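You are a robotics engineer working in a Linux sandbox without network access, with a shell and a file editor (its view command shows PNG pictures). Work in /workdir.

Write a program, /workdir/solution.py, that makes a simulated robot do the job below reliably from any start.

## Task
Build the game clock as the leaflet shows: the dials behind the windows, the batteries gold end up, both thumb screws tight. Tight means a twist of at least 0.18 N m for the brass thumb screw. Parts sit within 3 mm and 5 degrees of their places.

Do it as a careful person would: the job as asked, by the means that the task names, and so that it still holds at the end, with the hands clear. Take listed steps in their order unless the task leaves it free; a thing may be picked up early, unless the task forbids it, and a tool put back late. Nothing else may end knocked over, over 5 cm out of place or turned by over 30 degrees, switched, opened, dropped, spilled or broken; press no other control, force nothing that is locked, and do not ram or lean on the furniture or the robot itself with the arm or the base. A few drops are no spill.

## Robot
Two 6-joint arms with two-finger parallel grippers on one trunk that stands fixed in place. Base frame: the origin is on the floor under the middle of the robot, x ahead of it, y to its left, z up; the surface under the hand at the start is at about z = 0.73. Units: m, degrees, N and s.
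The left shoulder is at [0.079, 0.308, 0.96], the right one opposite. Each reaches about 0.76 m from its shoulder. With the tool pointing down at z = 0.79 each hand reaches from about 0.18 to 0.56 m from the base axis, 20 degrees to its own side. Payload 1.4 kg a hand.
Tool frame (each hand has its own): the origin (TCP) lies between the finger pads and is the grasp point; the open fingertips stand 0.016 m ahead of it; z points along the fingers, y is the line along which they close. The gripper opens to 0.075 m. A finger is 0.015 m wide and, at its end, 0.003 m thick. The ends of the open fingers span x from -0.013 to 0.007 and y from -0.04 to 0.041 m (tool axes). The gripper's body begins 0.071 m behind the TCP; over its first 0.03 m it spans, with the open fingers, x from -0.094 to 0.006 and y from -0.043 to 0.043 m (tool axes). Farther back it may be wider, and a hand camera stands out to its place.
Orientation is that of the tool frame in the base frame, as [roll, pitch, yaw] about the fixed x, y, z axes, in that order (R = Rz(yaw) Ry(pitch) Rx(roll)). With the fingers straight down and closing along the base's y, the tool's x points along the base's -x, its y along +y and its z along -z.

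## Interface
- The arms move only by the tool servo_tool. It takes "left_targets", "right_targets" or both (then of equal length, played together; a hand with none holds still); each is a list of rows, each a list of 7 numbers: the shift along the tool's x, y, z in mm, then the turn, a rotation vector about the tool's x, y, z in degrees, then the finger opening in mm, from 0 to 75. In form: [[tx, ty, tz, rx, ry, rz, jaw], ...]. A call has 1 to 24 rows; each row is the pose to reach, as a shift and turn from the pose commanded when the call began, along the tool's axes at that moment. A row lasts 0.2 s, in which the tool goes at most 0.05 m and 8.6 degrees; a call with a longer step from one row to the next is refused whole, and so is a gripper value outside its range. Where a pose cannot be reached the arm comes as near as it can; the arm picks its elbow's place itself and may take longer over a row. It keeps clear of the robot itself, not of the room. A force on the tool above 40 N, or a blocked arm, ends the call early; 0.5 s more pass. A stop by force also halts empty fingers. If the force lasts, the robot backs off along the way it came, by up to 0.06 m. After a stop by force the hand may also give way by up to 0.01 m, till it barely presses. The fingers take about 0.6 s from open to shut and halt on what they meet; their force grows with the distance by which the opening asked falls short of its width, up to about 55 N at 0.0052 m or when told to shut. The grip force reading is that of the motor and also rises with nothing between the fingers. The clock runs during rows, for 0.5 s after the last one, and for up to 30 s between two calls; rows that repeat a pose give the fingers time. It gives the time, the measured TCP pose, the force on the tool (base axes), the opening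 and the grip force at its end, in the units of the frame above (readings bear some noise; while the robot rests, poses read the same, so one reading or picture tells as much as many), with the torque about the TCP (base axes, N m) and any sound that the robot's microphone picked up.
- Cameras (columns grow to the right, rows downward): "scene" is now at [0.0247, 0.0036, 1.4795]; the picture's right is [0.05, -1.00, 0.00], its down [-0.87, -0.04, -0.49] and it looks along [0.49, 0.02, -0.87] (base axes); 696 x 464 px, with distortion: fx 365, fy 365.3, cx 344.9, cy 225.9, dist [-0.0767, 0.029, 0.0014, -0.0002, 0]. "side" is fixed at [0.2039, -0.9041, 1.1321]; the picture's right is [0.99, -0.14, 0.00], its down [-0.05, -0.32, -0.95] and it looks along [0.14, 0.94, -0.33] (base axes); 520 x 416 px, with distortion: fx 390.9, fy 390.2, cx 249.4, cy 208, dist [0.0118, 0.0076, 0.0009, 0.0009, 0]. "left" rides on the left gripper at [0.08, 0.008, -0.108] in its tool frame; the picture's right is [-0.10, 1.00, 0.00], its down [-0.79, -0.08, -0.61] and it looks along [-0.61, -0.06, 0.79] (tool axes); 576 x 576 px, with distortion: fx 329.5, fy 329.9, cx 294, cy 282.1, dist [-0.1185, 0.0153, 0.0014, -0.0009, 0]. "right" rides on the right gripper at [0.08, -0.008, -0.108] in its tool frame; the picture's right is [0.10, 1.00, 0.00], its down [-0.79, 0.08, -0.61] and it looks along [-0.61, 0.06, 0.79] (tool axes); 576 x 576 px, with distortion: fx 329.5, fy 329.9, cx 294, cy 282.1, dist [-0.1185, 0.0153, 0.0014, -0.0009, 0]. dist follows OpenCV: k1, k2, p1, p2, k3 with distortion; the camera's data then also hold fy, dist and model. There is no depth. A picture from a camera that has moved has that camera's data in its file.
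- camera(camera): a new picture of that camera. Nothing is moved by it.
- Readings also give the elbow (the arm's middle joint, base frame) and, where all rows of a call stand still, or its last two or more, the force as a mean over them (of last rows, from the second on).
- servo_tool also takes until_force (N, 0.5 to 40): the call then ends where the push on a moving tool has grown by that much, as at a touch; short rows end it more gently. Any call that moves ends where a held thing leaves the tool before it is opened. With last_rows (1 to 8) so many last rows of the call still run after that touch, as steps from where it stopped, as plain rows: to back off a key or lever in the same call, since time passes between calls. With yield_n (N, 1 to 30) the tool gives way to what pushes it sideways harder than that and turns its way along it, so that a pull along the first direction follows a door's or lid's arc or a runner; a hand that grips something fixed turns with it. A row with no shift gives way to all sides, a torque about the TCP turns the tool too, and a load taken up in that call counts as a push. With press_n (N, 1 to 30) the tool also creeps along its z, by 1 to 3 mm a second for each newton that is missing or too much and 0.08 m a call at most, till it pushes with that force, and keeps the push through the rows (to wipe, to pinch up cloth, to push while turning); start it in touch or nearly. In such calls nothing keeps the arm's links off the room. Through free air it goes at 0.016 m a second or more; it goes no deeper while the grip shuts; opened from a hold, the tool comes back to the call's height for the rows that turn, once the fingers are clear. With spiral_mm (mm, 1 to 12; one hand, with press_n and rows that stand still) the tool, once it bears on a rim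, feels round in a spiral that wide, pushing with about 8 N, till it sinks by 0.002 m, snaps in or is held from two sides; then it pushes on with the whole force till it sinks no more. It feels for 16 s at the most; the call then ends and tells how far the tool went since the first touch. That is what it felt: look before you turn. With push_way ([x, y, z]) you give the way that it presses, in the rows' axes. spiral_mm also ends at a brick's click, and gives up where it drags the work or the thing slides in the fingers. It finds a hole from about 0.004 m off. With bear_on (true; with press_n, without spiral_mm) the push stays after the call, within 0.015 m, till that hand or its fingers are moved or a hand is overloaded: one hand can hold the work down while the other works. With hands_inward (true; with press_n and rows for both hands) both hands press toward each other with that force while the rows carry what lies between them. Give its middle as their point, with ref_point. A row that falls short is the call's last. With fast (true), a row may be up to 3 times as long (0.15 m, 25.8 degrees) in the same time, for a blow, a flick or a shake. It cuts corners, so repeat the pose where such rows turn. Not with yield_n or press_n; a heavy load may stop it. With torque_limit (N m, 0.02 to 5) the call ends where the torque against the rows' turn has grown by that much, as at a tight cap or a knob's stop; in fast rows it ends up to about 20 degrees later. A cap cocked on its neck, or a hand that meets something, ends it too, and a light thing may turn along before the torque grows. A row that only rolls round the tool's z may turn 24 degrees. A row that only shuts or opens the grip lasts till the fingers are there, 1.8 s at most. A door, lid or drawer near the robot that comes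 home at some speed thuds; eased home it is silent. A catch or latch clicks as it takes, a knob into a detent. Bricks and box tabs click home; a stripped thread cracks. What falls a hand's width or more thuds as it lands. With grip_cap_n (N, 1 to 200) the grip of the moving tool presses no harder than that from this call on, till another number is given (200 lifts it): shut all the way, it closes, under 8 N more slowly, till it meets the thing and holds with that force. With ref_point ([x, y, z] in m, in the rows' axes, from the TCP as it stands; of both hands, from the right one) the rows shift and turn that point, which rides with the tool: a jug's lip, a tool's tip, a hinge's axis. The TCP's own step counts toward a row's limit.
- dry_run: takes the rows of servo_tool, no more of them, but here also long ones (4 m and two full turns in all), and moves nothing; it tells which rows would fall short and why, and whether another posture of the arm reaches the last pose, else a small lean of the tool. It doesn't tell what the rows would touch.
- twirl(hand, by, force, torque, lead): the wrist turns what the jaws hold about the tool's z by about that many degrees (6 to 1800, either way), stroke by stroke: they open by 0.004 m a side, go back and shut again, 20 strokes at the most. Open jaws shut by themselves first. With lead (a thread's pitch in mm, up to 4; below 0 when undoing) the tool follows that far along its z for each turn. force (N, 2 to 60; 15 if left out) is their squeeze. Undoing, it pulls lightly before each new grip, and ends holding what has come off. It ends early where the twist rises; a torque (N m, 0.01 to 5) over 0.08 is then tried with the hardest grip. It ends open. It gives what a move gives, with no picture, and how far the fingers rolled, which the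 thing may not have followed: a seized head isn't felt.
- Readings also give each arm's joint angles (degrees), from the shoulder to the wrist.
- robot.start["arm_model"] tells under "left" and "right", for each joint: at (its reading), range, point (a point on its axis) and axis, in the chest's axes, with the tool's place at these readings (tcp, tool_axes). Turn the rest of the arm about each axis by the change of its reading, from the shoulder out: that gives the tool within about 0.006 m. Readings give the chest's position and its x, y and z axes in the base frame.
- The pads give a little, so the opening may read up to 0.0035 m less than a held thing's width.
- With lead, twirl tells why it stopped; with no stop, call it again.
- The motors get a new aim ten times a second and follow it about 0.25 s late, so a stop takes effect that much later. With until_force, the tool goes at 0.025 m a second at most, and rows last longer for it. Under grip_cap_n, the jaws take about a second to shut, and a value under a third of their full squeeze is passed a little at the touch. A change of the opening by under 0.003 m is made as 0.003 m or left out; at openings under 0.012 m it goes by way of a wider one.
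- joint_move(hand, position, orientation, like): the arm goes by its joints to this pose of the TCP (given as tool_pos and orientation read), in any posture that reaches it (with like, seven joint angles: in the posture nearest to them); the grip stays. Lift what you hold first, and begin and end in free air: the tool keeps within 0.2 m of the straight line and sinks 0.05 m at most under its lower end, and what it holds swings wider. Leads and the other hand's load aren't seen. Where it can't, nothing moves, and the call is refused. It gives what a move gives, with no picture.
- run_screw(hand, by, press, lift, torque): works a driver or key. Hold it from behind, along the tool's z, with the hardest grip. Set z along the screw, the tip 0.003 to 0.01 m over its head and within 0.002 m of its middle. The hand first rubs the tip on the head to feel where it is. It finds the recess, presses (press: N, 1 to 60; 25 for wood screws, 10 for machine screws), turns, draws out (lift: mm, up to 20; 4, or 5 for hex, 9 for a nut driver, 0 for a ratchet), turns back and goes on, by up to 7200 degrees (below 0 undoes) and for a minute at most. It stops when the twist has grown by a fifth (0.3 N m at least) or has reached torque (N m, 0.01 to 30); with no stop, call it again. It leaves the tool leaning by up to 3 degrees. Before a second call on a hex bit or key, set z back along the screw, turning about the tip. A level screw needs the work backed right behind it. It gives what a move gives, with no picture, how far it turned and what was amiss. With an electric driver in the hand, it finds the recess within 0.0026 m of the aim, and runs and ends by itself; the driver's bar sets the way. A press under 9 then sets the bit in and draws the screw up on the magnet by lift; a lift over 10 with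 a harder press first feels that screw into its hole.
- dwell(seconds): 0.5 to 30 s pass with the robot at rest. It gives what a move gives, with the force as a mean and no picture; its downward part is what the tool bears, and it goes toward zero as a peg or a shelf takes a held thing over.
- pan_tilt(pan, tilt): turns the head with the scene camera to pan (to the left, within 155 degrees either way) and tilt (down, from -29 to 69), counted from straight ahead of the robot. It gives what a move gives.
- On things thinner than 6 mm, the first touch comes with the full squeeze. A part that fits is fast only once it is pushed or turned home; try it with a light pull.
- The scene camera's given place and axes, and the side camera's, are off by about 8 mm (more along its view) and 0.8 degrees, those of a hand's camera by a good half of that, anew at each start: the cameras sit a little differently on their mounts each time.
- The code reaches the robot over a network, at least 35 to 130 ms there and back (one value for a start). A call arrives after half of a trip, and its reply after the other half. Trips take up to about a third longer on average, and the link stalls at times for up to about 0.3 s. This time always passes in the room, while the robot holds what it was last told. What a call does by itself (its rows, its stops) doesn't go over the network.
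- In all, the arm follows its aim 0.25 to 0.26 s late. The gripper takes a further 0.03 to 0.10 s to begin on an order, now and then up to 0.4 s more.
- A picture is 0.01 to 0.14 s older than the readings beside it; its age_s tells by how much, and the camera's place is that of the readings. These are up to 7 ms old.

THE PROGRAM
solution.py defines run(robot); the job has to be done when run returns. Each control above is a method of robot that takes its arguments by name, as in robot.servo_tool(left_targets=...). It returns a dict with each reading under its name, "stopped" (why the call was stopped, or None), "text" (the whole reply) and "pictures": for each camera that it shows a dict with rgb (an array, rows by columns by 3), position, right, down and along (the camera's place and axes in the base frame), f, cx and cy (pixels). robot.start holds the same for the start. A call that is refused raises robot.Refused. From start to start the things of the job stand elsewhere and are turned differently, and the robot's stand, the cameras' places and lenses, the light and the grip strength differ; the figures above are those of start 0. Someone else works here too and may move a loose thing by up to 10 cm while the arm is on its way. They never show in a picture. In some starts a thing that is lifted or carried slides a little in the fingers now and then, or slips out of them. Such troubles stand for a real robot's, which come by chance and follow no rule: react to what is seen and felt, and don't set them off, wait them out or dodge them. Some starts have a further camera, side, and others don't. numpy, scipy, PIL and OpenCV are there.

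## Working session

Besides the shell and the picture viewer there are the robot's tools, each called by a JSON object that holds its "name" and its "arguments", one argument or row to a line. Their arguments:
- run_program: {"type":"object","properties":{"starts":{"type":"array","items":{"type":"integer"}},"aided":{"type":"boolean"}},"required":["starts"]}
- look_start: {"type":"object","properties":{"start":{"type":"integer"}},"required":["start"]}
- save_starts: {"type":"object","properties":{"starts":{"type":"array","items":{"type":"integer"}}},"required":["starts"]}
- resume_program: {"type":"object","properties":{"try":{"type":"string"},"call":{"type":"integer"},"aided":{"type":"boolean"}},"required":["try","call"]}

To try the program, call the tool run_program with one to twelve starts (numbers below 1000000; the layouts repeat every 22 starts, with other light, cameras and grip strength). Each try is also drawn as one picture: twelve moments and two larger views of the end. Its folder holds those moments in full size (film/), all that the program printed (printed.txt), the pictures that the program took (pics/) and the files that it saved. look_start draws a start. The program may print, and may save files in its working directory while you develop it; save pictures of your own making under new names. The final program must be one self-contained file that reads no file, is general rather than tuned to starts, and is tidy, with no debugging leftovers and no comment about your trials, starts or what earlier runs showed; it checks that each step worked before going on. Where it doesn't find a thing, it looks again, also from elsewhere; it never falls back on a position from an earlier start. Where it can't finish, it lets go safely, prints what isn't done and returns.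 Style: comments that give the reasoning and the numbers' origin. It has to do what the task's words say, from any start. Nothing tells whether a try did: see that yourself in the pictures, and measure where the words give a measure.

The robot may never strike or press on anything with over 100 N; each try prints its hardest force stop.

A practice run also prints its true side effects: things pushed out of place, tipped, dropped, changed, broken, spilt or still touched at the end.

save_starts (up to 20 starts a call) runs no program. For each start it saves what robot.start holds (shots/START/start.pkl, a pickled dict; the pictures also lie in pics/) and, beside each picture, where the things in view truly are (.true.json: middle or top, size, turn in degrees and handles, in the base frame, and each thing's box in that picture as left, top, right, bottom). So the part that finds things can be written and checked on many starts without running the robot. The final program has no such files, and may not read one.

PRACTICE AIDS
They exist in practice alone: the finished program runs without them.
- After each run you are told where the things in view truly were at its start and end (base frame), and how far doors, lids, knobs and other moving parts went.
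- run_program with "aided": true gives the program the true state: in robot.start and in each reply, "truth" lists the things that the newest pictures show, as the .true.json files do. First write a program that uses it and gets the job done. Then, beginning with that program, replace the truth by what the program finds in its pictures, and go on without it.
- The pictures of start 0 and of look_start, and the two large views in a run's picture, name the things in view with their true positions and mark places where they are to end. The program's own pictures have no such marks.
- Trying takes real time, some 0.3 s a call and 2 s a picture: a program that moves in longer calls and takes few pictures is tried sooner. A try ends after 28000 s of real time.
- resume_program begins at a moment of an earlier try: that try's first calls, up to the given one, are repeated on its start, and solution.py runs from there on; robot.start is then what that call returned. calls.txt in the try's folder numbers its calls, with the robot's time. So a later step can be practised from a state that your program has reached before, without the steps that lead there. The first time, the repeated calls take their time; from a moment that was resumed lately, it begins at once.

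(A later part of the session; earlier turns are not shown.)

```bash
cd /workdir; cat src/85_job.py
```

```text
# ------------------------------------------------------------------------------------ job

class Builder:
    """Goes through the leaflet, one move at a time, and picks itself up when one goes wrong."""
    PATIENCE = 12  # moves, good or bad, that one step of the leaflet may take

    def __init__(self, robot):
        self.world = World(robot.start)
        self.hands = [Hand(robot, self.world, arm) for arm in self.world.arms]
        self.scout, self.planner = Scout(self.world, self.hands), Planner(self.world, self.hands)
        self.seats = self.planner.seats
        self.active = self.hands[0]  # the hand that moved last
        self.site = None  # where the case is to go, and the parts that are in the way there
        self.placed = False  # the case stands where it can be worked on
        self.shoves = 4  # how often a part may still be shoved before its turn
        self.home, self.hauls = None, 0  # where the pane's holder stood if it was drawn in; moves to put it back
        self.closed = 0  # the number of seats that are shut in, the top's included
        self.vain = 0  # searches in a row that have found nothing

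    def use(self, hand):
        """Gives the table to one hand."""
        self.active = next(other for other in self.hands if other is not hand)
        self.active.park()
        self.active = hand
        return hand

    def laden(self):
        """The hand that holds something; if neither does, the active one."""
        return next((hand for hand in (self.active, *self.hands) if hand.held()), self.active)

    def todo(self):
        return [seat for seat in self.seats[self.closed:] if seat.thing is None]

    def loose(self):
        seated = [seat.thing for seat in self.seats]
        return [t for t in self.world.things if t.kind in PINCHES and t.kind != "case" and t not in seated]

    # -- finding things

    def missing(self, seats):
        """The kinds of which fewer have been seen twice than these seats need."""
        kinds = [seat.kind for seat in seats]
        known = [t.kind for t in self.loose() if (t if t.root() else t.parent or t).belief > 1]
        cases = [self.world.case] if self.world.case else self.world.named("case")
        return {kind for kind in kinds if known.count(kind) < kinds.count(kind)} | \
            (set() if any(case.belief > 1 for case in cases) else {"case"})

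    def survey(self):
        """Looks over the table with both hands in turn, until all parts are known and a further
        picture would add less than about 250 square cm."""
        for hand in self.hands:
            hand.grip(0)
            hand.look()
        gains = [np.inf]
        for turns in range(10):
            hand = self.use(self.hands[turns % 2])
            gains += [self.scout.sweep(hand) for _ in range(4)]
            if turns and not self.missing(self.seats) and max(gains[-5], gains[-1]) < 45:
                break

    def nearest_hand(self, point):
        return min(self.hands, key=lambda hand: norm(hand.arm.base[:3, 3] - point)
                   - 0.1 * (hand is self.active) + (hand.held() is not None))

    def inspect(self, thing, **options):
        """Looks at a thing from elsewhere, with the hand that is nearer. Tells if it showed."""
        return self.scout.inspect(self.use(self.nearest_hand(thing.middle())), thing, **options)

    def seek(self, seats):
        """Looks for what these seats lack: again at all that was seen but once, and over the
        table, beginning where it has been forgotten. Tells whether all is found."""
        world, checked, sweeps = self.world, [], 0
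        while (missing := self.missing(seats)) and sweeps < 18:
            world.astray = missing - {"case", "pane"}
            glimpsed = [t for t in world.children(None)
                        if t.belief == 1 and t.kind.removesuffix(" holder") in missing and t not in checked]
            if glimpsed and len(checked) < 8:
                checked.append(glimpsed[0])
                self.inspect(glimpsed[0])
                continue
            # The hands take turns of three pictures. After one turn each, all is looked at anew.
            if sweeps == 6:
                self.scout.covered[:], self.scout.lure = 0, 1.0
            self.scout.sweep(self.use(self.hands[self.hands.index(self.active) - (sweeps % 3 == 0 < sweeps)]))
            sweeps += 1
        world.astray = set()
        return not missing

    def find(self, seats):
        self.vain = 0 if self.seek(seats) else self.vain + 1
        if self.vain:
            raise Trouble("not found: " + ", ".join(self.missing(seats)))

    def choose_case(self):
        """Settles which thing is the case, and makes sure which side its windows are on."""
        self.find([])
        case = self.world.named("case")[0]
        for _ in range(4):
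            if case.facing < 3 and case in self.world.things:
                self.inspect(case)
        say("facing %.1f" % case.facing)  # DEV
        if case not in self.world.things or case.facing < 1:
            raise Trouble("the case's windows can't be made out")
        self.world.case = case

    # -- moving things

    def take(self, thing, plan):
        """Begins the next move of a plan (cost, Move) by taking the thing up. Returns its Carry."""
        cost, move = plan
        if not np.isfinite(cost):
            raise Trouble(f"there is no way to bring the {thing.kind} to its place", thing)
        say(thing.kind, move.hand.arm.name, "cost %.1f" % cost, move.end, "tilt %.0f/%.0f" % tuple(angle_between(np.array([move.start @ move.tool, move.goal @ move.tool])[:, :3, 2], -Z) / DEG), "skew %.0f" % (norm(gap(move.tool, move.approach)[3:]) / DEG), "t", move.hand.reply["time_s"])  # DEV
        self.use(move.hand)
        carry = Carry(self.world, move, thing)
        if not thing.root():
            try:
                carry.pick()
            except Trouble:
                thing.failures.append(move.start @ move.approach)
                raise
        return carry

    def carry(self, thing, plan, seat=None):
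        """Makes the next move of a plan. Tells whether that reached the goal."""
        carry, move = self.take(thing, plan), plan[1]
        if seat and move.end is not None:
            try:
                carry.insert(seat)
            except Trouble:
                seat.failures.append(move)
                move.hand.balks += 1
                raise
        else:
            carry.put()
        self.world.excused = []
        return move.end is not None

    def set_down(self, thing):
        """Puts a thing on the table, wherever there is room."""
        anywhere = np.zeros((1, 2, len(self.planner.grips[thing.kind].tool)))
        self.carry(thing, self.planner.plan(thing, thing.pose()[None], anywhere, aside=True))

    def shove(self, thing, gone=()):
        """Pushes a stuck part elsewhere, where it has to be found anew. Tells if there is a way."""
        if not (plan := self.planner.shove(thing, gone)):
            return False
        hand, start, end = plan
        say("shove", thing.kind, hand.arm.name, np.round(thing.middle() / MM), "by", np.round((end - start)[:3, 3] / MM), "tilt %.0f" % (angle_between(start[:3, 2], -Z) / DEG))  # DEV
        before = thing.middle()
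        self.use(hand).grip(0)
        hand.travel(hand.arm.angles(shifted(start, RISE * Z)))
        hand.look()
        if thing not in self.world.things or norm(thing.middle() - before) > 8 * MM:
            raise Trouble(f"the {thing.kind} is not where it was", thing)
        start, end = shifted(np.array([start, end]), thing.middle() - before)
        hand.glide(start, 3 * MM, free=False)
        self.world.forget(thing)
        self.scout.forget(end[:3, 3], 0.12)
        hand.glide(end, 3 * MM, free=False)
        hand.glide(shifted(end, 0.15 * (start - end)[:3, 3] + RISE * Z), free=False)
        hand.look()
        return True

    def haul(self, home=None):
        """Makes one move toward swinging the pane's holder within reach, or back to its home."""
        self.find([seat for seat in self.seats if seat.kind == "rocker"])
        world, holder, hook = self.world, self.world.named("pane holder")[0], self.world.named("rocker")[0]
        if not self.inspect(holder):
            raise Trouble("the pane's holder is not where it was", holder)
        way, costs, end, blockers = self.planner.haul(holder, home, hook, self.loose())
        say("haul", np.round(way[[0, -1], 0, :3, 3] / MM).tolist(), np.isfinite(costs).sum(), [t.kind for t in blockers])  # DEV
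        if blockers:
            return self.set_down(blockers[0])
        carry = self.take(hook, self.planner.plan(hook, way[0], costs))
        if carry.move.end is None:
            return carry.put()
        self.home = holder.pose() if self.home is None else self.home
        carry.sweep(way[:, carry.move.end])
        world.reset(holder, like("pane", end, holder.pose()), spread((15, 15, 0.2), (0.2, 0.2, 8)))
        self.set_down(hook)
        self.inspect(holder)
        say("  hauled", holder.seen == world.pictures, gap(like("pane", end, holder.pose()), holder.pose()))  # DEV

    def put_back(self):
        """Makes one move to turn the pane's holder back to within half of the task's 30 degrees."""
        self.hauls += 1
        T = self.world.named("pane holder")[0].pose()
        say("  off", gap(like("pane", self.home, T), T))  # DEV
        if norm(gap(like("pane", self.home, T), T)[3:]) < 15 * DEG:
            self.home, self.planner.reserved = None, []
        else:
            self.haul(self.home)

    def choose_site(self):
        """The case mostly stands too far out for the hands to work in it. Parts that are stuck
        for good are freed first, while there is still room round them."""
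        self.seek(self.todo())
        gone = [self.world.case] + self.loose()
        for thing in self.loose():
            idle = self.shoves and not self.laden().held()
            if idle and (thing.parent or thing).belief > 1 and self.planner.stuck(thing, gone):
                if thing.kind == "pane":
                    return self.haul()
                self.shoves -= 1
                if self.shove(thing, gone):
                    return
        self.site = self.planner.site(self.world.case, self.todo(), self.loose())
        self.placed = self.site is None
        say("site", self.site and (np.round(self.site[0][:2, 3], 3), round(np.arctan2(self.site[0][1, 0], self.site[0][0, 0]) / DEG), [t.kind for t in self.site[1]]), np.round(self.planner.dev, 1))  # DEV

    def move_case(self):
        """Makes one move toward that. After trouble, the site is chosen anew."""
        case, planner, (site, blockers) = self.world.case, self.planner, self.site
        self.site = None
        if blockers:
            thing = blockers[0]
            seat = next(seat for seat in self.seats if seat.kind == thing.kind)
            if thing in self.world.things:
                self.carry(thing, planner.plan(thing, *planner.puts(thing, seat, site), [(case.shape, site)], True))
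            self.site = site, blockers[1:]
        else:
            self.placed = self.carry(case, planner.plan(case, *planner.picks(case, site)))
            self.site = None if self.placed else (site, [])

    def install(self, seat):
        """Makes one move toward filling a seat."""
        if seat.deep and seat.entered and not self.seek([other for other in self.todo() if other.kind == seat.kind]):
            # The part is nowhere else, so it is in there, unless the pictures say otherwise.
            seat.thing, seat.entered = self.world.add(seat.kind, np.eye(4), spread(0, 0)), False
            return self.confirm(seat)
        self.find([seat])
        things = [t for t in self.loose() if t.kind == seat.kind]
        things = [t for t in things if t.root()] or things
        for thing in things:
            if not thing.root() and seat.holds(self.world.case, thing):
                seat.thing = thing
                return self.confirm(seat)
        plans = [self.planner.topple(t) if t.kind == "rocker" and abs(t.pose()[2, 2]) < 0.5 else
                 self.planner.plan(t, *self.planner.puts(t, seat, self.world.case.pose())) for t in things]
        best = np.argmin([plan[0] + 3 * (t.belief < 2) for t, plan in zip(things, plans)])
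        if not np.isfinite(plans[best][0]):
            if seat.kind != "pane" and any(self.planner.stuck(thing) and self.shove(thing) for thing in things):
                return
            for thing in things:
                thing.failures.clear()
            # It may be the case's place that stands in the way.
            self.placed = self.closed > 0
        if self.carry(things[best], plans[best], seat):
            self.confirm(seat)

    def confirm(self, seat, felt=True):
        """Looks whether a part sits in its seat; if not, it is a loose part again.

        The pictures vote. If the hand felt it go in, a draw will do; and in a deep seat, where
        little shows, that feeling counts as much as a picture.
        """
        world, thing, against, good = self.world, seat.thing, 0, 0
        world.astray = {thing.kind} if thing.shape in STEMMED else set()
        for n in range(4):
            seat.fill(world, thing)
            if n:
                self.inspect(thing, distance=0.17)
            else:
                self.active.look()
            say("  seated", thing.seen == world.pictures, thing.hidden, thing.belief, seat.misfit(world.case, thing))  # DEV
            holds = seat.holds(world.case, thing)
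            against, good = against + (not holds), good + (holds and thing.seen == world.pictures)
            unopposed = felt and not against and (n > (thing.shape in STEMMED) or thing.hidden)
            if good > against or against == 2 or unopposed:
                break
        if against > good + (seat.deep if felt else -1):
            self.unseat(seat)
            raise Trouble(f"the {thing.kind} is not in its seat", thing)
        if thing.parent is None:
            seat.fill(world, thing)
        thing.play, thing.belief, world.astray = None, 4, set()
        if all(other.kind != seat.kind for other in self.todo()):
            world.sought.discard(seat.kind)
            for spare in [t for t in self.loose() if t.kind == seat.kind]:
                world.forget(spare)
        if seat.kind == "top":
            self.close_case(seat)

    def unseat(self, seat):
        self.world.attach(seat.thing, None)
        self.world.sought.add(seat.kind)
        seat.thing = None

    def close_case(self, seat):
        """From here on the case and its top are one thing, and nothing inside shows."""
        world, case = self.world, self.world.case
        for thing in world.children(case):
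            world.forget(thing)
        case.kind, case.shape = "closed case", SHAPES["closed case"]
        world.sought = world.sought - {"case"} | {"closed case"}
        self.closed = self.seats.index(seat) + 1

    def tighten(self, seat):
        hand, tool, poses = self.planner.stroke(seat.thing)
        say("twirl", hand.arm.name, "tilt %.0f" % (angle_between(tool[:3, 2], -Z) / DEG), "stroke", 15 * len(poses) - 15, "t", hand.reply["time_s"])  # DEV
        screw = seat.thing
        if not Twirl(self.world, seat, self.use(hand), tool, poses).run():
            # It has not caught its thread, so it is taken out and set in again.
            seat.fill(self.world, screw)
            self.unseat(seat)
            self.carry(screw, self.planner.plan(screw, *self.planner.puts(screw, seat, self.world.case.pose())), seat)

    # -- when something goes wrong

    def recover(self, suspect):
        """Backs off, and finds out where the suspected thing, or one that fell, is now."""
        world, hand, seat = self.world, self.active, None
        world.excused, world.astray = [], set()
        if hand.lost_hold():
            suspect, hand.load = hand.held(), 0
            print(f"The {suspect.kind} was dropped.")
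            self.scout.forget(suspect.middle(), 0.25)
            if suspect is world.case:
                world.reset(suspect, pose(suspect.pose()[:3, :3], (*suspect.pose()[:2, 3], TABLE)), spread(10, 3))
                suspect.belief = 1
            elif seat := next((seat for seat in self.todo() if seat.deep and seat.under(world.case, suspect)), None):
                seat.fill(world, suspect)
                seat.entered = True
            else:
                world.forget(suspect)
        if hand.held():
            hand.held().jarred = True
        elif hand.arm.width > hand.jaw + 2 * MM:
            hand.grip(hand.arm.width + NARROW)
        if hand.arm.tool()[2, 3] < TABLE + 0.2:
            hand.rise(0.07)
        if seat:
            self.confirm(seat, felt=False)
        elif suspect is not None and not suspect.root():
            self.scout.forget(suspect.middle(), 0.15)
            if suspect.kind == "pane" and suspect in world.things:
                suspect = suspect.parent or suspect
            before = suspect.pose()
            for _ in range(2):
                if suspect not in world.things or self.inspect(suspect):
                    if norm(gap(before, suspect.pose())[:3]) < 4 * MM:
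                        world.excused = [suspect] + world.children(suspect)
                    break
            else:
                suspect.belief = min(suspect.belief, 1) - 1
                if suspect.parent is None and suspect is not world.case:
                    world.forget(suspect)

    # -- the whole job

    def next_step(self):
        """The name of the first step that is still to do, and a function that makes one move of it."""
        world = self.world
        if world.case is None:
            return "finding the case", self.choose_case
        todo, held = self.todo(), self.laden().held()
        # A part that will not go in may sit otherwise in the fingers than it seems to. But the pane
        # stays in the hand, since it could not be taken up again.
        wanted = held and self.placed and todo and held.kind == todo[0].kind and self.laden().balks < 2
        if held and held.kind != "pane" and not wanted:
            return f"putting down the {held.kind}", lambda: self.set_down(held)
        if world.case.belief < 2:
            return "finding the case", lambda: self.find([])
        for seat in self.seats[self.closed:]:
            if seat.thing and seat.thing.belief <= 0 and not held and seat.twist < Twirl.NEEDED:
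                return f"checking the {seat.kind}", lambda: self.confirm(seat)
        if self.home is not None and self.seats[0].thing and not held and self.hauls < 8:
            return "putting the pane's holder back", self.put_back
        if not self.placed:
            return ("moving the case", self.move_case) if self.site else ("choosing its place", self.choose_site)
        if todo:
            return f"the {todo[0].kind} (part {self.seats.index(todo[0]) + 1})", lambda: self.install(todo[0])
        for seat in self.seats[-2:]:
            if seat.twist < Twirl.NEEDED:
                return f"tightening screw {self.seats.index(seat) - 8}", lambda: self.tighten(seat)
        return None, None

    def build(self):
        tries = {}
        while (step := self.next_step())[0]:
            name, move = step
            tries[name] = tries.get(name, 0) + 1
            if tries[name] > self.PATIENCE or self.vain > 3:
                print(f"Giving up on {name}.")
                return
            self.mark(name)  # DEV
            self.attempt(move)

    def attempt(self, move):
        """Makes a move; after trouble it recovers, and from trouble in that as well."""
        for _ in range(3):
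            try:
                return move()
            except (Trouble, ArithmeticError, AttributeError, LookupError, TypeError, ValueError) as trouble:
                # Numbers that make no sense come from a wrong belief too; a fresh look mends both.
                print(f"Trouble: {trouble}.")
                if not isinstance(trouble, Trouble): __import__("traceback").print_exc(file=__import__("sys").stdout); print("CRASH")  # DEV
                move = lambda suspect=getattr(trouble, "thing", None): self.recover(suspect)

    def abandon(self, thing):
        """The last resort: lowers a thing where it hangs, as far as there is room, and lets it go."""
        hand = self.active = self.hands[self.world.arms.index(thing.parent)]
        tool, height = hand.arm.tool(), apply(thing.pose(), thing.shape.body)[:, 2].min() - TABLE
        path = hand.straight(tool, shifted(tool, -height * Z))
        if (free := np.cumprod(hand.clearance(path, carried=hand.burden()) > 0).sum()):
            hand.follow(path[:free], free=False)
        self.world.forget(thing)
        hand.load = 0
        hand.grip(hand.arm.width + NARROW)
        hand.rise(0.1)

    def finish(self):
        """Puts down what is held, takes the hands clear and says how things stand."""
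        for way in [self.set_down] * 4 + [self.abandon]:
            for hand in self.hands:
                if hand.held():
                    self.attempt(lambda: way(hand.held()))
        for hand in sorted(self.hands, key=lambda hand: hand is not self.active):
            self.active = hand
            self.attempt(hand.park)
        undone = [f"the {seat.kind} is not in" for seat in self.todo()]
        undone += ["a screw is not tight" for seat in self.seats[-2:] if seat.thing and seat.twist < Twirl.NEEDED]
        undone += ["the pane's holder is not back in its place"] * (self.home is not None)
        twists = " and ".join(f"{seat.twist:.2f}" for seat in self.seats[-2:])
        print("Not done: " + "; ".join(undone) if undone else f"The clock is built; its screws took over {twists} N m.")

    def mark(self, *a):  # DEV
        pass  # DEV


def run(robot):
    builder = Builder(robot)
    builder.attempt(builder.survey)
    builder.build()
    builder.finish()
```

```bash
cd /workdir; cat src/80_handling.py
```

```text
# ------------------------------------------------------------------------------- handling

# Weights in N, from how far the arm sags under them.
WEIGHTS = {"case": 7.0, "top": 1.0, "movement": 0.6, "pane": 0.5}
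SWUNG = 12 * DEG  # a part that leans so much over its seat has swung round in the fingers


class Carry:
    """Carries out one Move: takes the thing up, and sets it down or into its seat."""

    def __init__(self, world, move, thing):
        self.world, self.move, self.thing, self.hand, self.arm = world, move, thing, move.hand, move.hand.arm

    def pads(self):
        return self.arm.tool() @ pose(p=PAD * Z)

    def shown(self, thing):
        return thing in self.world.things and thing.seen == self.world.pictures

    def grip(self, rise=0.0, lead=3.0):
        """The tool's pose at the thing, or above it; ahead of a rolling one by a move's time."""
        return shifted(like(self.thing.kind, self.thing.ahead(lead), self.move.start) @ self.move.approach, rise * Z)

    def approach(self):
        """Comes down on the thing in stages. Each picture shows whether it is still there, and
        the nearer ones where it is to a fraction of a millimetre."""
        hand, thing = self.hand, self.thing
        hand.grip(self.move.opening)
        planned, sightings = self.grip(), []
        for stage in range(3):
            if stage == 0:
                high = hand.raised(self.arm.angles(self.grip(RISE)), 0.07)
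                if hand.clearance(high[None])[0] < 0.01:
                    continue
                hand.travel(high)
            elif stage == 1:
                hand.travel(self.arm.angles(self.grip(RISE)))
            else:
                hand.glide(self.grip(0.012))
            belief, blocked = thing.belief, stage == 2 and self.arm.tool()[2, 3] > self.grip(0.018)[2, 3]
            if room(self.arm.q) < 8 * DEG:
                # An arm that is almost stretched may stand 6 mm from where it is read.
                thing.play = self.world.doubt(thing, spread(4, 0.5))
            hand.look()
            if blocked:
                raise Trouble(f"something is in the way above the {thing.kind}", thing)
            # The pane hardly shows edge on, but its holder does.
            sightings.append(stage > 0 and (self.shown(thing) or self.shown(thing.parent)))
            change = gap(planned, self.grip())
            say("  look", stage, self.shown(thing), thing.hidden, change, *[thing.speed] * bool(thing.speed.any()))  # DEV
            if thing not in self.world.things or thing.belief < belief:
                raise Trouble(f"the {thing.kind} is not where it was", thing)
            if norm(change[:3]) > 8 * MM + 2 * FETCH * norm(thing.speed) or norm(change[3:]) > 8 * DEG:
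                raise Trouble(f"the {thing.kind} lies otherwise than it seemed")
        if not any(sightings) and thing not in self.world.excused:
            raise Trouble(f"the {thing.kind} can't be made out from above it", thing)

    def pick(self):
        world, hand, thing, move = self.world, self.hand, self.thing, self.move
        self.approach()
        # The joints stick, so the hand lands a millimetre or two off; by much more if it meets
        # something. Across the fingers there is the most room for that.
        bias = np.zeros(6)
        for tolerance in (1.8 * MM, 2.2 * MM, 2.6 * MM, 3.2 * MM):
            hand.glide(self.grip() @ nudge(bias), 3 * MM, free=False)
            miss = gap(self.grip(lead=0.6), self.arm.tool())
            say("  miss", miss)  # DEV
            if norm(miss[:3] * (1, 0.6, 1)) < tolerance + 0.5 * norm(thing.speed):
                break
            hand.glide(self.grip(0.012))
            bias[:3] -= 0.6 * np.clip(miss[:3], -3 * MM, 3 * MM)
        else:
            raise Trouble(f"the hand does not get down to the {thing.kind}", thing)
        hand.grip(0)
        say("  width %.1f of %.1f, %.0f N" % (self.arm.width / MM, move.width / MM, hand.reply[self.arm.name + "_grip_force"]))  # DEV
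        # The pads give by up to 3.5 mm.
        if not max(move.width - 4 * MM, move.width / 3) < self.arm.width < move.width + 2.5 * MM:
            hand.grip(move.opening)
            world.unsettle(thing, spread((3, 3, 0.1), (0.1, 0.1, 5)))
            raise Trouble(f"the fingers did not close on the {thing.kind} as they should", thing)
        # The pads centre the thing and turn it flat to them; along them it stays as it was.
        pads, ideal = self.pads(), self.arm.tool() @ inv(move.tool)
        stood = like(thing.kind, thing.pose(), move.start)
        off = gap(pads, stood @ move.approach @ inv(move.tool) @ inv(ideal) @ pads) * (1, 0, 1, 0, 1, 0)
        held = pads @ nudge(off) @ inv(pads) @ ideal
        if thing.kind == "pane" and thing.parent:
            world.sought.discard("pane")
            world.reset(thing.parent, held @ inv(stood) @ thing.parent.pose(), spread((3, 3, 0.2), (0.2, 0.2, 3)))
        hand.span, hand.balks, hand.snags, thing.belief, thing.jarred = self.arm.width, 0, 0, 4, True
        hand.gripped = inv(self.arm.tool()) @ held
        self.as_gripped()
        self.weigh(sum(WEIGHTS.get(t.kind, 0.2) for t in [thing] + world.children(thing)))
        hand.glide(shifted(self.arm.tool(), RISE * Z), 4 * MM)
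        self.check_hold()

    def as_gripped(self):
        """Takes the thing to sit as it was gripped. The pane's wide faces let it turn only half as
        much as other things; and edge on, no picture tells how it has slid between them."""
        world, thing, pane = self.world, self.thing, self.thing.kind == "pane"
        doubt = spread((1, 0.3, 1), np.array([0.7, 1.5, 0.7]) / (1 + pane))
        world.reset(thing, self.arm.tool() @ self.hand.gripped, doubt, self.arm, self.pads())
        if not pane:
            thing.play = world.doubt(thing, spread((3, 0.1, 3), (0.3, 7, 0.3)), self.pads())

    def weigh(self, load):
        """The links bend unseen under a load, by about 0.4 degrees under the case."""
        self.world.moved(self.arm, abs(load - self.hand.load) * 8 * DEG)
        self.hand.load = load

    def check_hold(self):
        """Looks at the thing in the fingers, where it may have slid. Tells whether it showed."""
        thing = self.thing
        before = thing.local  # DEV
        if self.hand.lost_hold():
            raise Trouble(f"the {thing.kind} slipped out of the fingers")
        if thing.kind == "pane":
            # It shows only edge on, and the errors of such pictures would add up.
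            self.as_gripped()
        self.world.unsettle(thing, spread((0.4, 0.03, 0.4), (0.05, 0.5, 0.05)), self.pads())
        self.hand.look()
        thing.jarred &= not self.shown(thing)
        say("  hold", self.shown(thing), thing.hidden, "case", self.shown(self.world.case), gap(self.hand.gripped if thing.kind == "pane" else before, thing.local))  # DEV
        return self.shown(thing)

    def aim(self, T):
        """The tool's pose that brings the thing to pose T."""
        return T @ inv(like(self.thing.kind, self.thing.local, inv(self.move.tool)))

    def let_go(self, parent, rise):
        hand = self.hand
        self.weigh(0)
        self.world.attach(self.thing, parent)
        hand.grip(self.move.width + NARROW)
        # A finger that lies under the thing has to be drawn out lengthwise.
        tool = self.arm.tool()
        away = shifted(tool, rise * (Z if workable(tool) else -tool[:3, 2]))
        try:
            hand.glide(away, 4 * MM, free=False)
        except Stopped:
            # The robot also stops where a finger that still brushed the thing comes off it.
            hand.glide(away, 4 * MM, free=False)

    def put(self):
        """Sets the thing down on the table, and opens only when the table bears it."""
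        world, hand, thing, goal = self.world, self.hand, self.thing, self.move.goal
        hand.travel(self.arm.angles(self.aim(shifted(goal, RISE * Z))))
        self.check_hold()
        others = world.obstacles()
        if nearest(apply(goal, thing.shape.body)[None], np.zeros(len(thing.shape.body)), others, 0.01)[0] < 2 * MM:
            raise Trouble(f"the place for the {thing.kind} is no longer free")
        hand.glide(self.aim(shifted(goal, 0.01 * Z)))
        hand.glide(self.aim(shifted(goal, -3 * MM * Z)), 2 * MM, free=False)
        if hand.load > 1:
            self.weigh(0)
            hand.glide(self.aim(shifted(goal, -3 * MM * Z)), free=False)
        say("  down", gap(self.aim(goal), self.arm.tool()))  # DEV
        # If it is held up time and again, it is on the table after all, but not as it seems to be.
        high = thing.pose()[2, 3] > goal[2, 3] + 7 * MM
        hand.snags += high
        if high and hand.snags < 3:
            raise Trouble(f"something is under the {thing.kind}")
        self.let_go(None, RISE)
        world.reset(thing, goal, spread((3, 3, 0.2), (0.3, 0.3, 4)))
        thing.failures.clear()
        if thing is not world.case and (high or thing.belief < 3 or not workable(self.arm.tool())):
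            world.forget(thing)
        hand.look()
        say("  put", self.shown(thing), gap(goal, thing.pose()))  # DEV

    def sweep(self, poses):
        """Leads the thing down into the first of these poses, through the others, and up again.
        It bears down with 1 N, or it would ride up on what it drags."""
        hand = self.hand
        hand.travel(self.arm.angles(self.aim(shifted(poses[0], RISE * Z))))
        self.check_hold()
        hand.glide(self.aim(poses[0]), 3 * MM, free=False)
        load, hand.load, self.thing.jarred = hand.load, -1, True
        try:
            for T in poses:
                hand.glide(self.aim(T), 3 * MM, free=False)
                say("  swept", (self.arm.tool() - self.aim(T))[:3, 3] / MM)  # DEV
        finally:
            hand.load = load
        hand.glide(self.aim(shifted(poses[-1], RISE * Z)), free=False)

    def insert(self, seat):
        """Puts the thing into its seat, and lets go once it is in."""
        world, hand, thing, case = self.world, self.hand, self.thing, self.world.case
        local, drop = seat.poses[self.move.end], seat.drop[self.move.end, self.move.grip]

        def aim(height, aside=np.zeros(3)):
            return self.aim(case.pose() @ shifted(local @ pose(about(Z, aside[2])), (*aside[:2], height)))

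        # The pane may hang lower than it seems to, so it comes in as high as the arm allows.
        spares = (20 * MM, 14 * MM, 8 * MM, 0) if seat.kind == "pane" else (8 * MM, 0)
        hover = seat.over + next((s for s in spares if room(self.arm.angles(aim(seat.over + s))) > 3 * DEG), 0)
        found, planned = case.seen >= world.pictures - 1, aim(0)
        for stage in range(2):
            if stage:
                hand.glide(aim(seat.mouth + 5 * MM))
            else:
                hand.travel(self.arm.angles(aim(hover)))
            belief = case.belief
            self.check_hold()
            found = self.shown(case) or not stage and self.peek(aim(hover + 7 * MM)) or found
            # A poor fit in plain view is a warning; if it comes back, it is the light's doing.
            misfits = not self.shown(case) and not case.hidden
            if case.belief < belief or stage and (misfits or not found) and case not in world.excused:
                raise Trouble("the case is not where it was", case)
            change = gap(planned, aim(0))
            if norm(change[:3]) > 15 * MM or norm(change[3:]) > 8 * DEG:
                raise Trouble(f"the case has moved, or the {thing.kind} in the fingers")
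            if not stage and norm(seat.misfit(case, thing)[:2]) > 3 * MM:
                hand.travel(self.arm.angles(aim(hover if seat.kind == "pane" else seat.over)))
        if thing.belief < 3:
            hand.balks += 1
            raise Trouble(f"the {thing.kind} does not look right in the fingers")
        felt = self.thread(seat, local) if seat.kind == "pane" else np.zeros(3)
        if felt is None or not (self.peck(seat, aim, drop, felt) and self.check_depth(seat)):
            height = seat.misfit(case, thing)[2]
            hand.glide(shifted(self.arm.tool(), max(hover - height, 0.01) * Z), free=False)
            raise Trouble(f"the {thing.kind} does not go in", case)
        seat.entered = True
        self.let_go(case, seat.over - drop)
        seat.fill(world, thing)

    def thread(self, seat, local):
        """Brings the pane into the case's mouth, which is only 2 mm longer, and up to the front wall.

        The corner nearer to the fingers dips in first, well clear of the walls, and slides along to
        the end wall; then the other follows. Returns how far off the walls were felt to be, or
        None if the pane is outside the front wall, which is 6 mm thick.
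        """
        case, felt = self.world.case, np.zeros(3)
        side = np.sign((inv(case.pose()) @ self.pads())[0, 3])
        corner = shifted(seat.local, side * self.thing.shape.high[0] * X)

        def aim(along, back, depth, tilt):
            tilted = corner @ pose(about(Y, side * tilt * DEG)) @ inv(corner) @ local
            return self.aim(case.pose() @ shifted(tilted, np.array([side * along, back, -depth]) * MM + seat.mouth * Z))

        # The post between the movements ends 12 mm down. Each wall is aimed past by about 3 mm.
        # A failure hints that the pane has slid in the fingers, so the moves are wider after one.
        tilt, wide = ((3, 4), (5, 5), (7, 6))[self.hand.balks % 3]
        stages = np.array([aim(-wide, 3.5, -5, tilt), aim(-wide, 3.5, wide + 1, tilt), aim(wide, 3.5, wide + 1, tilt),
                           aim(wide, 3.5, wide + 2, 0), aim(2, -3.5, wide + 2, 0)])
        if room(self.arm.angles(stages)).min() > 0:
            for stage in stages:
                self.hand.glide(stage, 2.5 * MM, free=False)
                say("  thread", seat.misfit(case, self.thing))  # DEV
                if seat.misfit(case, self.thing)[1] < -6.5 * MM:
                    return None
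            felt[:2] = np.clip(seat.misfit(case, self.thing)[:2] - (side * MM / 2, 0), -3 * MM, 3 * MM)
        return felt

    def check_depth(self, seat):
        """The hand also gets down if the thing slides or swings in it, or goes down beside the case."""
        self.check_hold()
        off = seat.misfit(self.world.case, self.thing)
        say("  depth", off)  # DEV
        return norm(off[:2]) < 5.5 * MM and off[2] < seat.inside + 2 * MM and norm(off[3:]) < SWUNG

    def peek(self, hover):
        """Looks past a thing that hides the case, from one side or the other. Tells if it showed."""
        case = self.world.case
        asides = self.arm.angles(shifted(hover, np.outer((0.07, -0.07, 0.11, -0.11), case.pose()[:3, 1])))
        clear = self.hand.clearance(asides, carried=self.hand.burden()) > 5 * MM
        for q in asides[clear & (room(asides) > 6 * DEG)][:3]:
            if self.hand.route(self.arm.q, q, self.hand.burden()):
                self.hand.travel(q)
                self.check_hold()
                if self.shown(case):
                    return True
        return False

    def peck(self, seat, aim, drop, felt):
        """Works the thing down to the height at which it may be let go. Tells if it got there.

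        Each stroke aims 8 mm past where the thing was held up, which presses with about 3 N.
        If it does not get on, it is lifted and tried again: where it landed tells how to aim
        better, and after a few tries the aim wanders outward, in case the pictures misled.
        """
        hand, level, stalls, way, reach = self.hand, seat.mouth, 0, [], 8 * MM
        if (height := seat.misfit(self.world.case, self.thing)[2]) < level - 3.5 * MM:
            level, reach = height, 16 * MM
        # The pane is kept leaning on the front wall. Many strokes would swing it in the fingers.
        bias, patience = (felt - 1.5 * MM * Y, 14) if seat.kind == "pane" else (felt.copy(), 38)
        # A round part may lean along the pads, which is also the way that the camera judges worst.
        along = np.cross((inv(self.world.case.pose()) @ self.arm.tool())[:3, 1], Z)
        stretch = np.eye(3) + np.outer(along, along) * 0.5 * (1 + hand.balks) * (seat.kind in ROUND)
        while patience:
            # Steps of the golden angle fill a disc evenly.
            wander = max(stalls - 3, 0) ** 0.5 * stretch @ np.array(
                [0.5 * MM * np.cos(2.4 * stalls), 0.5 * MM * np.sin(2.4 * stalls), 0.15 * DEG * np.sin(stalls)])
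            start = aim(level + 4 * MM, wander + bias) if stalls else self.arm.tool()
            way.append(hand.straight(start, aim(max(level - reach, drop - 3 * MM), wander + bias), 2.5 * MM))
            hand.follow(np.vstack(way), free=False)
            now, self.thing.jarred = seat.misfit(self.world.case, self.thing), True
            say("  peck", patience, "mouth %.1f drop %.1f" % (seat.mouth / MM, drop / MM), now)  # DEV
            if hand.lost_hold():
                break
            if now[2] < drop + 1.5 * MM or stalls >= 2 and now[2] < seat.inside:
                return True
            if now[2] < level - 3.5 * MM:
                # It has gone in, so this is where the opening is.
                way, reach, level, stalls = [], 16 * MM, now[2], 0
                bias[:2] += wander[:2]
                continue
            bias[:2] -= 0.4 * np.clip((now[:3] - wander - felt)[:2], -3 * MM, 3 * MM)
            if norm(bias - felt) > 9 * MM:
                # It is caught from the side, and more of this would drag the case along.
                break
            self.world.unsettle(self.world.case, spread((0.3, 0.3, 0), (0, 0, 0.15)))
            if stalls % 4 == 1 or stalls and now[2] < level - 1.5 * MM:
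                self.check_hold()
                now = seat.misfit(self.world.case, self.thing)
                if norm(now[3:]) > SWUNG:
                    break
            way, reach, level, stalls, patience = [], 8 * MM, now[2], stalls + 1, patience - 1
            way.append(hand.straight(self.arm.tool(), shifted(self.arm.tool(), 5 * MM * Z)))
        return False


class Twirl:
    """Runs a thumb screw down with the fingers, stroke by stroke, and tightens it."""
    PITCH, TRAVEL = 1.0 * MM, 6.3 * MM  # from where it stands on its thread, to the top's face
    NEEDED, SCATTER = 0.18, 0.04  # N m: the task's twist, and how far a reading may be off

    def __init__(self, world, seat, hand, tool, poses):
        self.world, self.seat, self.screw, self.hand, self.arm = world, seat, seat.thing, hand, hand.arm
        # 2 mm deeper than a pinch, so that the pads cover the whole rim.
        self.tool, self.first, self.span = shifted(tool, -2 * MM * Z), poses[0, :3, :3], (len(poses) - 1) * 15 * DEG
        self.opening = 23.6 * MM + STROKE_GAP
        self.hold = np.eye(4)  # where the fingers took hold, against where they should have
        self.idle = [0.07]  # torques read while the screw ran freely: mostly the wrist's own friction

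    def aim(self, angle, rise=0.0):
        """The tool's pose so far into a stroke. The screw turns clockwise, seen from above."""
        foot = (*self.seat.local[:2, 3], self.screw.local[2, 3] + rise)
        return self.world.case.pose() @ pose(about(Z, -np.asarray(angle)) @ self.first, foot) @ self.tool

    def roll(self, start, end, **options):
        """Rolls about the screw: shut, as the fingers took hold, and 1 mm down; open, as is best."""
        angles = np.linspace(start, end, int(abs(end - start) / (7.2 * DEG)) + 2)[1:]
        tools = self.aim(angles) if self.hand.jaw else self.aim(angles, -MM) @ self.hold
        self.hand.follow(self.arm.angles(tools), free=len(angles) > 3, **options)
        return self.hand.reply[self.arm.name + "_ft_torque"][2]

    def look(self):
        """The wrist has to circle the screw, which may drag the case along by some millimetres."""
        world, case = self.world, self.world.case
        before, belief = case.pose(), case.belief
        world.unsettle(case, spread((1.5, 1.5, 0), (0, 0, 0.8)))
        world.unsettle(self.screw, spread((0, 0, 0.3), 0))
        self.hand.look()
        say("  screw", self.screw.seen == world.pictures, case.seen == world.pictures, self.seat.misfit(case, self.screw), gap(before, case.pose())[[0, 1, 5]].round(4) * 1000, gap(self.aim(0), self.arm.tool()))  # DEV
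        if case.belief < belief or norm(gap(before, case.pose())[:3]) > 0.015:
            raise Trouble("the case is not where it was", case)

    def take_hold(self):
        if norm(gap(self.aim(0), self.arm.tool())[:3]) > 3 * MM:
            self.hand.glide(self.aim(0), 3 * MM, free=False)
        self.hand.grip(0)
        if self.arm.width < 19 * MM:
            raise Trouble("the fingers missed a screw's head", self.screw)
        self.hold, self.screw.belief = inv(self.aim(0)) @ self.arm.tool(), 4

    def firm_up(self):
        """Turns on in steps of 3 degrees. Returns the twist that was surely reached, and the turn.

        From about 0.2 N m on the case would turn with the screw, so the hand bears down with 6 N.
        """
        twists, sure, self.hand.load = [0] * 4, 0, -6
        try:
            for angle in np.arange(3 * DEG, min(self.span, 30 * DEG), 3 * DEG):
                twists.append(self.roll(angle - 3 * DEG, angle) - np.median(self.idle))
                sure = max(sure, min(twists[-2:]) - self.SCATTER, np.mean(twists[-5:]) - self.SCATTER / 2)
                if sure > self.NEEDED + 0.03:
                    break
        finally:
            self.hand.load = 0
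        say("  twists " + " ".join("%.2f" % t for t in twists[4:]), "idle %.2f" % np.median(self.idle), gap(self.aim(angle), self.arm.tool()))  # DEV
        self.roll(angle, angle)
        self.world.unsettle(self.world.case, spread(0, (0, 0, angle / DEG / 5)), self.screw.pose())
        return sure, angle

    def run(self):
        """Tells whether the screw met any resistance."""
        hand, seat, screw = self.hand, self.seat, self.screw
        hand.grip(self.opening)
        hand.travel(self.arm.angles(self.aim(0, 0.025)))
        self.look()
        hand.glide(self.aim(0, 0.012))
        self.look()
        lowest, turned, firm = seat.local[2, 3] - self.TRAVEL, 0, 0
        # Half as many turns again as it takes.
        while turned < 1.5 * 2 * np.pi * self.TRAVEL / self.PITCH and firm < 4:
            self.take_hold()
            if firm:
                twist, angle = self.firm_up()
                seat.twist = max(seat.twist, twist)
                firm = 4 if twist > self.NEEDED else firm + 1 if twist > 0.07 else 0
            else:
                try:
                    torque, angle = self.roll(0, self.span, torque_limit=0.2), self.span
                    firm = int(torque > np.median(self.idle) + 0.12)
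                    self.idle += [torque] * (not firm)
                except Stopped:
                    firm, angle = 1, norm(gap(self.aim(0), self.arm.tool())[3:])
            screw.local[2, 3] = max(screw.local[2, 3] - self.PITCH * angle / (2 * np.pi), lowest)
            hand.grip(self.opening)
            turned += angle
            if firm < 4:
                self.roll(angle, 0)
                self.look()
        say("  turned %.0f" % (turned / DEG))  # DEV
        hand.glide(shifted(self.arm.tool(), 0.025 * Z), 4 * MM, free=False)
        self.look()
        if 0.07 < seat.twist < self.NEEDED:
            raise Trouble("a screw does not get tight", screw)
        return seat.twist > 0.07
```

```bash
cd /workdir; cat src/65_looking.py; cat dev/exp_topple.py; cat dev/vw.py
```

```text
# -------------------------------------------------------------------------------- looking

class Scout:
    """Chooses where to look from, out of a pool of postures whose camera faces downward."""

    def __init__(self, world, hands):
        self.world, self.hands, self.pool = world, hands, {}
        for hand in hands:
            # Swing, shoulder, elbow, the hand's pitch, its lean and its roll.
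            q = world.rng.uniform((-100, -25, -65, -70, -50, -112), (100, 85, 60, 30, 50, 112), (20000, 6)) * DEG
            q[:, 3] -= q[:, 1] + q[:, 2]
            T = hand.arm.tool(q)
            x, y, z = T[:, :3, 3].T
            self.pool[hand] = q[(room(q) > 10 * DEG) & (x > 0.15) & (z > TABLE + 0.06) & (z < TABLE + 0.42) &
                                (np.hypot(x - hand.arm.base[0, 3], y - hand.arm.base[1, 3]) > 0.18) &
                                ((T @ hand.arm.eye())[:, 2, 2] < -0.3)]
        ground = world.ground
        cells = ground.points.reshape(*ground.SIZE, 3)[::3, ::3]
        self.spots = cells[(ground.reach[::3, ::3] < 0.85) & (cells[..., 0] > 0.1)] + 0.015 * Z
        self.covered, self.lure = np.zeros(len(self.spots)), 1.0

    def postures(self, hand):
        """Those of the pool that keep wrist and camera off the walls."""
        ground, q = self.world.ground, self.pool[hand]
        frames = hand.arm.frames(q)
        points = np.stack([frames[3], frames[-1], frames[-1] @ hand.arm.eye()])[..., :3, 3]
        return q[ground.at(ground.room, points).min(0) > 0.08]

    def quality(self, hand, q, points, scene=None):
        """How well points show from postures: 1 from 0.3 m straight above, 0 if not at all."""
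        arm = hand.arm
        cameras = arm.tool(q) @ arm.eye()
        seen = apply(inv(cameras), points)
        shows = ~lookup(cv2.dilate(arm.mask(hand.jaw, 15).astype(np.uint8), np.ones((41, 41))) > 0,
                        arm.lens.project(seen))
        for camera, rays, clear in zip(cameras, seen, shows) if scene else ():
            rays = rays[clear]
            depth = cast([(shape, inv(camera) @ T) for shape, T in scene], rays / rays[:, 2:])[0]
            clear[clear] = depth > rays[:, 2]
        distance = norm(seen)
        steep = np.clip((cameras[:, None, 2, 3] - points[:, 2]) / distance * 1.4, 0, 1)
        return shows * steep * 0.3 / np.maximum(distance, 0.15)

    def go(self, hand, q, scores, floor, clearance=0.025):
        """Takes a hand to the best of these postures that it can get to. Returns that one."""
        order = np.argsort(-scores)[:40]
        order = order[scores[order] > 0]
        if not len(order):
            return None
        low = hand.spheres(hand.arm, q[order], hand.jaw)
        fine = (low[0][..., 2] - low[1]).min(1) > TABLE + floor
        fine &= hand.clearance(q[order], carried=hand.burden()) > clearance
        for i in order[fine][:4]:
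            if hand.route(hand.arm.q, q[i], hand.burden()):
                hand.travel(q[i])
                return q[i]
        return None

    def forget(self, point, radius):
        """Takes the table as not yet seen, above all round a point where something was lost."""
        self.covered[:] = 0
        self.lure = 0.05 + np.exp(-(norm((self.spots - point)[:, :2]) / radius) ** 2)

    def sweep(self, hand):
        """Takes the picture that shows the most of the table not yet seen. Returns its gain."""
        world, ground = self.world, self.world.ground
        beyond = (ground.at(ground.inside, self.spots) < 0) * ground.at(ground.strange, self.spots)
        # Where no table shows and no part is known, there is something to be made out.
        riddle = (ground.at(ground.apart, self.spots) < 0.01) & (ground.at(ground.inside, self.spots) > 0.02) & \
            (ground.at(ground.reach, self.spots) < 0.72)
        want = self.lure * (0.25 ** (self.covered + beyond) + 2 * riddle * 0.6 ** self.covered)
        q = world.rng.permutation(self.postures(hand))[:1000]
        # Until all is known, the hand stays well above the tallest part.
        q = q[hand.arm.tool(q)[:, 2, 3] > TABLE + 0.19]
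        effort = 1 + 0.1 * np.abs(q - hand.arm.q).max(1)
        q = q[np.argsort(-(np.minimum(self.quality(hand, q, self.spots), 1) ** 2 @ want) / effort)[:40]]
        tall = [(t.shape, t.pose()) for t in world.named("case", "closed case", "movement")
                if not isinstance(t.parent, Thing)]
        gains = np.minimum(self.quality(hand, q, self.spots, tall), 1) ** 2
        if self.go(hand, q, gains @ want / (1 + 0.1 * np.abs(q - hand.arm.q).max(1)), 0.16) is None:
            return 0
        hand.look()
        gain = np.minimum(self.quality(hand, hand.arm.q[None], self.spots, tall)[0], 1) ** 2
        self.covered += gain
        return gain @ want

    def inspect(self, hand, thing, distance=0.2):
        """Looks at a thing from near by, from another side than the last time if possible."""
        world, arm = self.world, hand.arm
        points = apply(thing.pose(), thing.shape.skin[::len(thing.shape.skin) // 25])
        q = self.postures(hand)
        way = (arm.tool(q) @ arm.eye())[:, :3, 3] - thing.middle()
        near = np.exp(-(np.log(norm(way) / (distance + 0.6 * thing.shape.radius)) / 0.45) ** 2)
        near *= np.clip(angle_between(way, arm.camera()[:3, 3] - thing.middle()) / (35 * DEG), 0.3, 1)
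        near *= unit(way)[:, 2].clip(0) ** 0.5
        order = np.argsort(-np.nan_to_num(near) * (self.quality(hand, q, points[::4]) > 0).mean(1) ** 3)[:40]
        others = [(t.shape, t.pose()) for t in world.things if t is not thing and t.kind != "pane"]
        share = (self.quality(hand, q[order], points, others) > 0).mean(1)
        scores = near[order] * share ** 3 * (share > 0.5) / (1 + 0.1 * np.abs(q[order] - arm.q).max(1))
        if self.go(hand, q[order], scores, 0.03) is None:
            return False
        hand.look()
        return thing.seen == world.pictures
import os; os.environ['OMP_NUM_THREADS']='1'; os.environ['OPENBLAS_NUM_THREADS']='1'
import sys; sys.path.insert(0,'/workdir/dev')
from rig import *
@quiet
def test(robot):
    for k in range(100):
        try: os.mkdir(f'/tmp/variant{k}');break
        except FileExistsError: pass
    b=begin(robot)
    for h in b.hands: h.grip(0);h.look()
    hand=b.use(b.hands[0])
    for _ in range(5): b.scout.sweep(hand)
    seat=b.seats[3];last='start'
    for n in range(6):
        if not b.seek([seat]): print('The rocker is lost');break
        b.world.case=b.world.named('case')[0]
        t=b.world.named('rocker')[0]
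        flat=abs(t.pose()[2,2])>0.5
        print('The',n,last,'>','FLAT' if flat else 'side')
        if n==5 or flat and n==4: break
        b.planner.lies=((90,35),(90,45)) if flat else (((0,45),(25,35),(40,0)),((25,35),(40,0)))[k%3==2]
        plan=b.planner.topple(t);R=plan[1].goal[2,:3]
        last='%.0f/%.0f'%(np.arctan2(abs(R[1]),abs(R[2]))/DEG,np.arcsin(abs(R[0]))/DEG)
        try: b.carry(t,plan)
        except Trouble as e:
            print('trouble:',e);last='trouble';b.recover(getattr(e,'thing',None))
            if b.laden().held(): break
    checkpoint(b,'end')
def run(robot): test(robot)
"""vw.py run idx... : re-digests logged looks from their snapshots. idx may be n or n:x0,y0,size (crop)"""
from rr import *
def looks(run): return [x for x in load(run) if x[0]=='look']
def redo(x,log=True):
    w=World.__new__(World);w.arms,w.things,P,w.pictures,w.case,w.sought=pickle.loads(x[4]);arms,things=w.arms,w.things
    for t in things:
        t.shape=SHAPES[t.kind]
        t.jarred=getattr(t,'jarred',True)
        if os.environ.get('CALM') and isinstance(t.parent,Arm) and t.kind!='pane':
            t.jarred=False;t.play=w.doubt(t,spread((3,.1,3),(.3,float(os.environ["SW"]),.3)),t.parent.tool()@pose(p=PAD*Z))
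        if not hasattr(t,"speed"): t.speed,t.track=np.zeros(3),None
    w.time=0
    w.P=np.zeros((72+240,)*2);w.P[:len(P),:len(P)]=P;w.ground=Ground(arms);w.rng=np.random.default_rng(0);w.excused=[];w.ground.inside+=1;w.astray=set(os.environ.get('ASTRAY','').split(','))-{''}
    if log: w.note=lambda arm,view,k,f,tag:f and print('     %s %s sc %.2f sup %.2f ag %.2f sp %.2f sh %.2f st %.1f/%.1f'%(k,tag,f.score,f.support,f.agree,f.spill,f.share,*f.dev),f.motion/np.repeat((MM,DEG),3))
    a=w.arms[x[1]=='right'];p=pic(x[2]);return w,a,w.digest(a,p),p
def tile(ims,n=3):
    ims=ims+[0*ims[0]]*(-len(ims)%n) if len(ims)>n else ims
    return np.vstack([np.hstack(ims[i:i+n]) for i in range(0,len(ims),n)])
if __name__=='__main__':
    L=looks(sys.argv[1]);print(len(L),'looks');ims=[];raw='raw' in sys.argv;quiet='q' in sys.argv
    for s in sys.argv[2:]:
        if s in('raw','q'): continue
        i,*c=s.split(':');print('look',i);w,a,v,p=redo(L[int(i)],not quiet)
        x0,y0,n=map(int,c[0].split(',')) if c else (0,0,576);k=576/n
        im=cv2.resize(bright(p['rgb'],v.exposure),None,fx=k,fy=k,interpolation=cv2.INTER_CUBIC) if raw else draw(w,a,v,p['rgb'],k)
        ims.append(cv2.resize(im[int(y0*k):int(y0*k)+(576 if c else 480),int(x0*k):int(x0*k)+576],(576,576 if c else 480)))
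    save('a',tile(ims))
```

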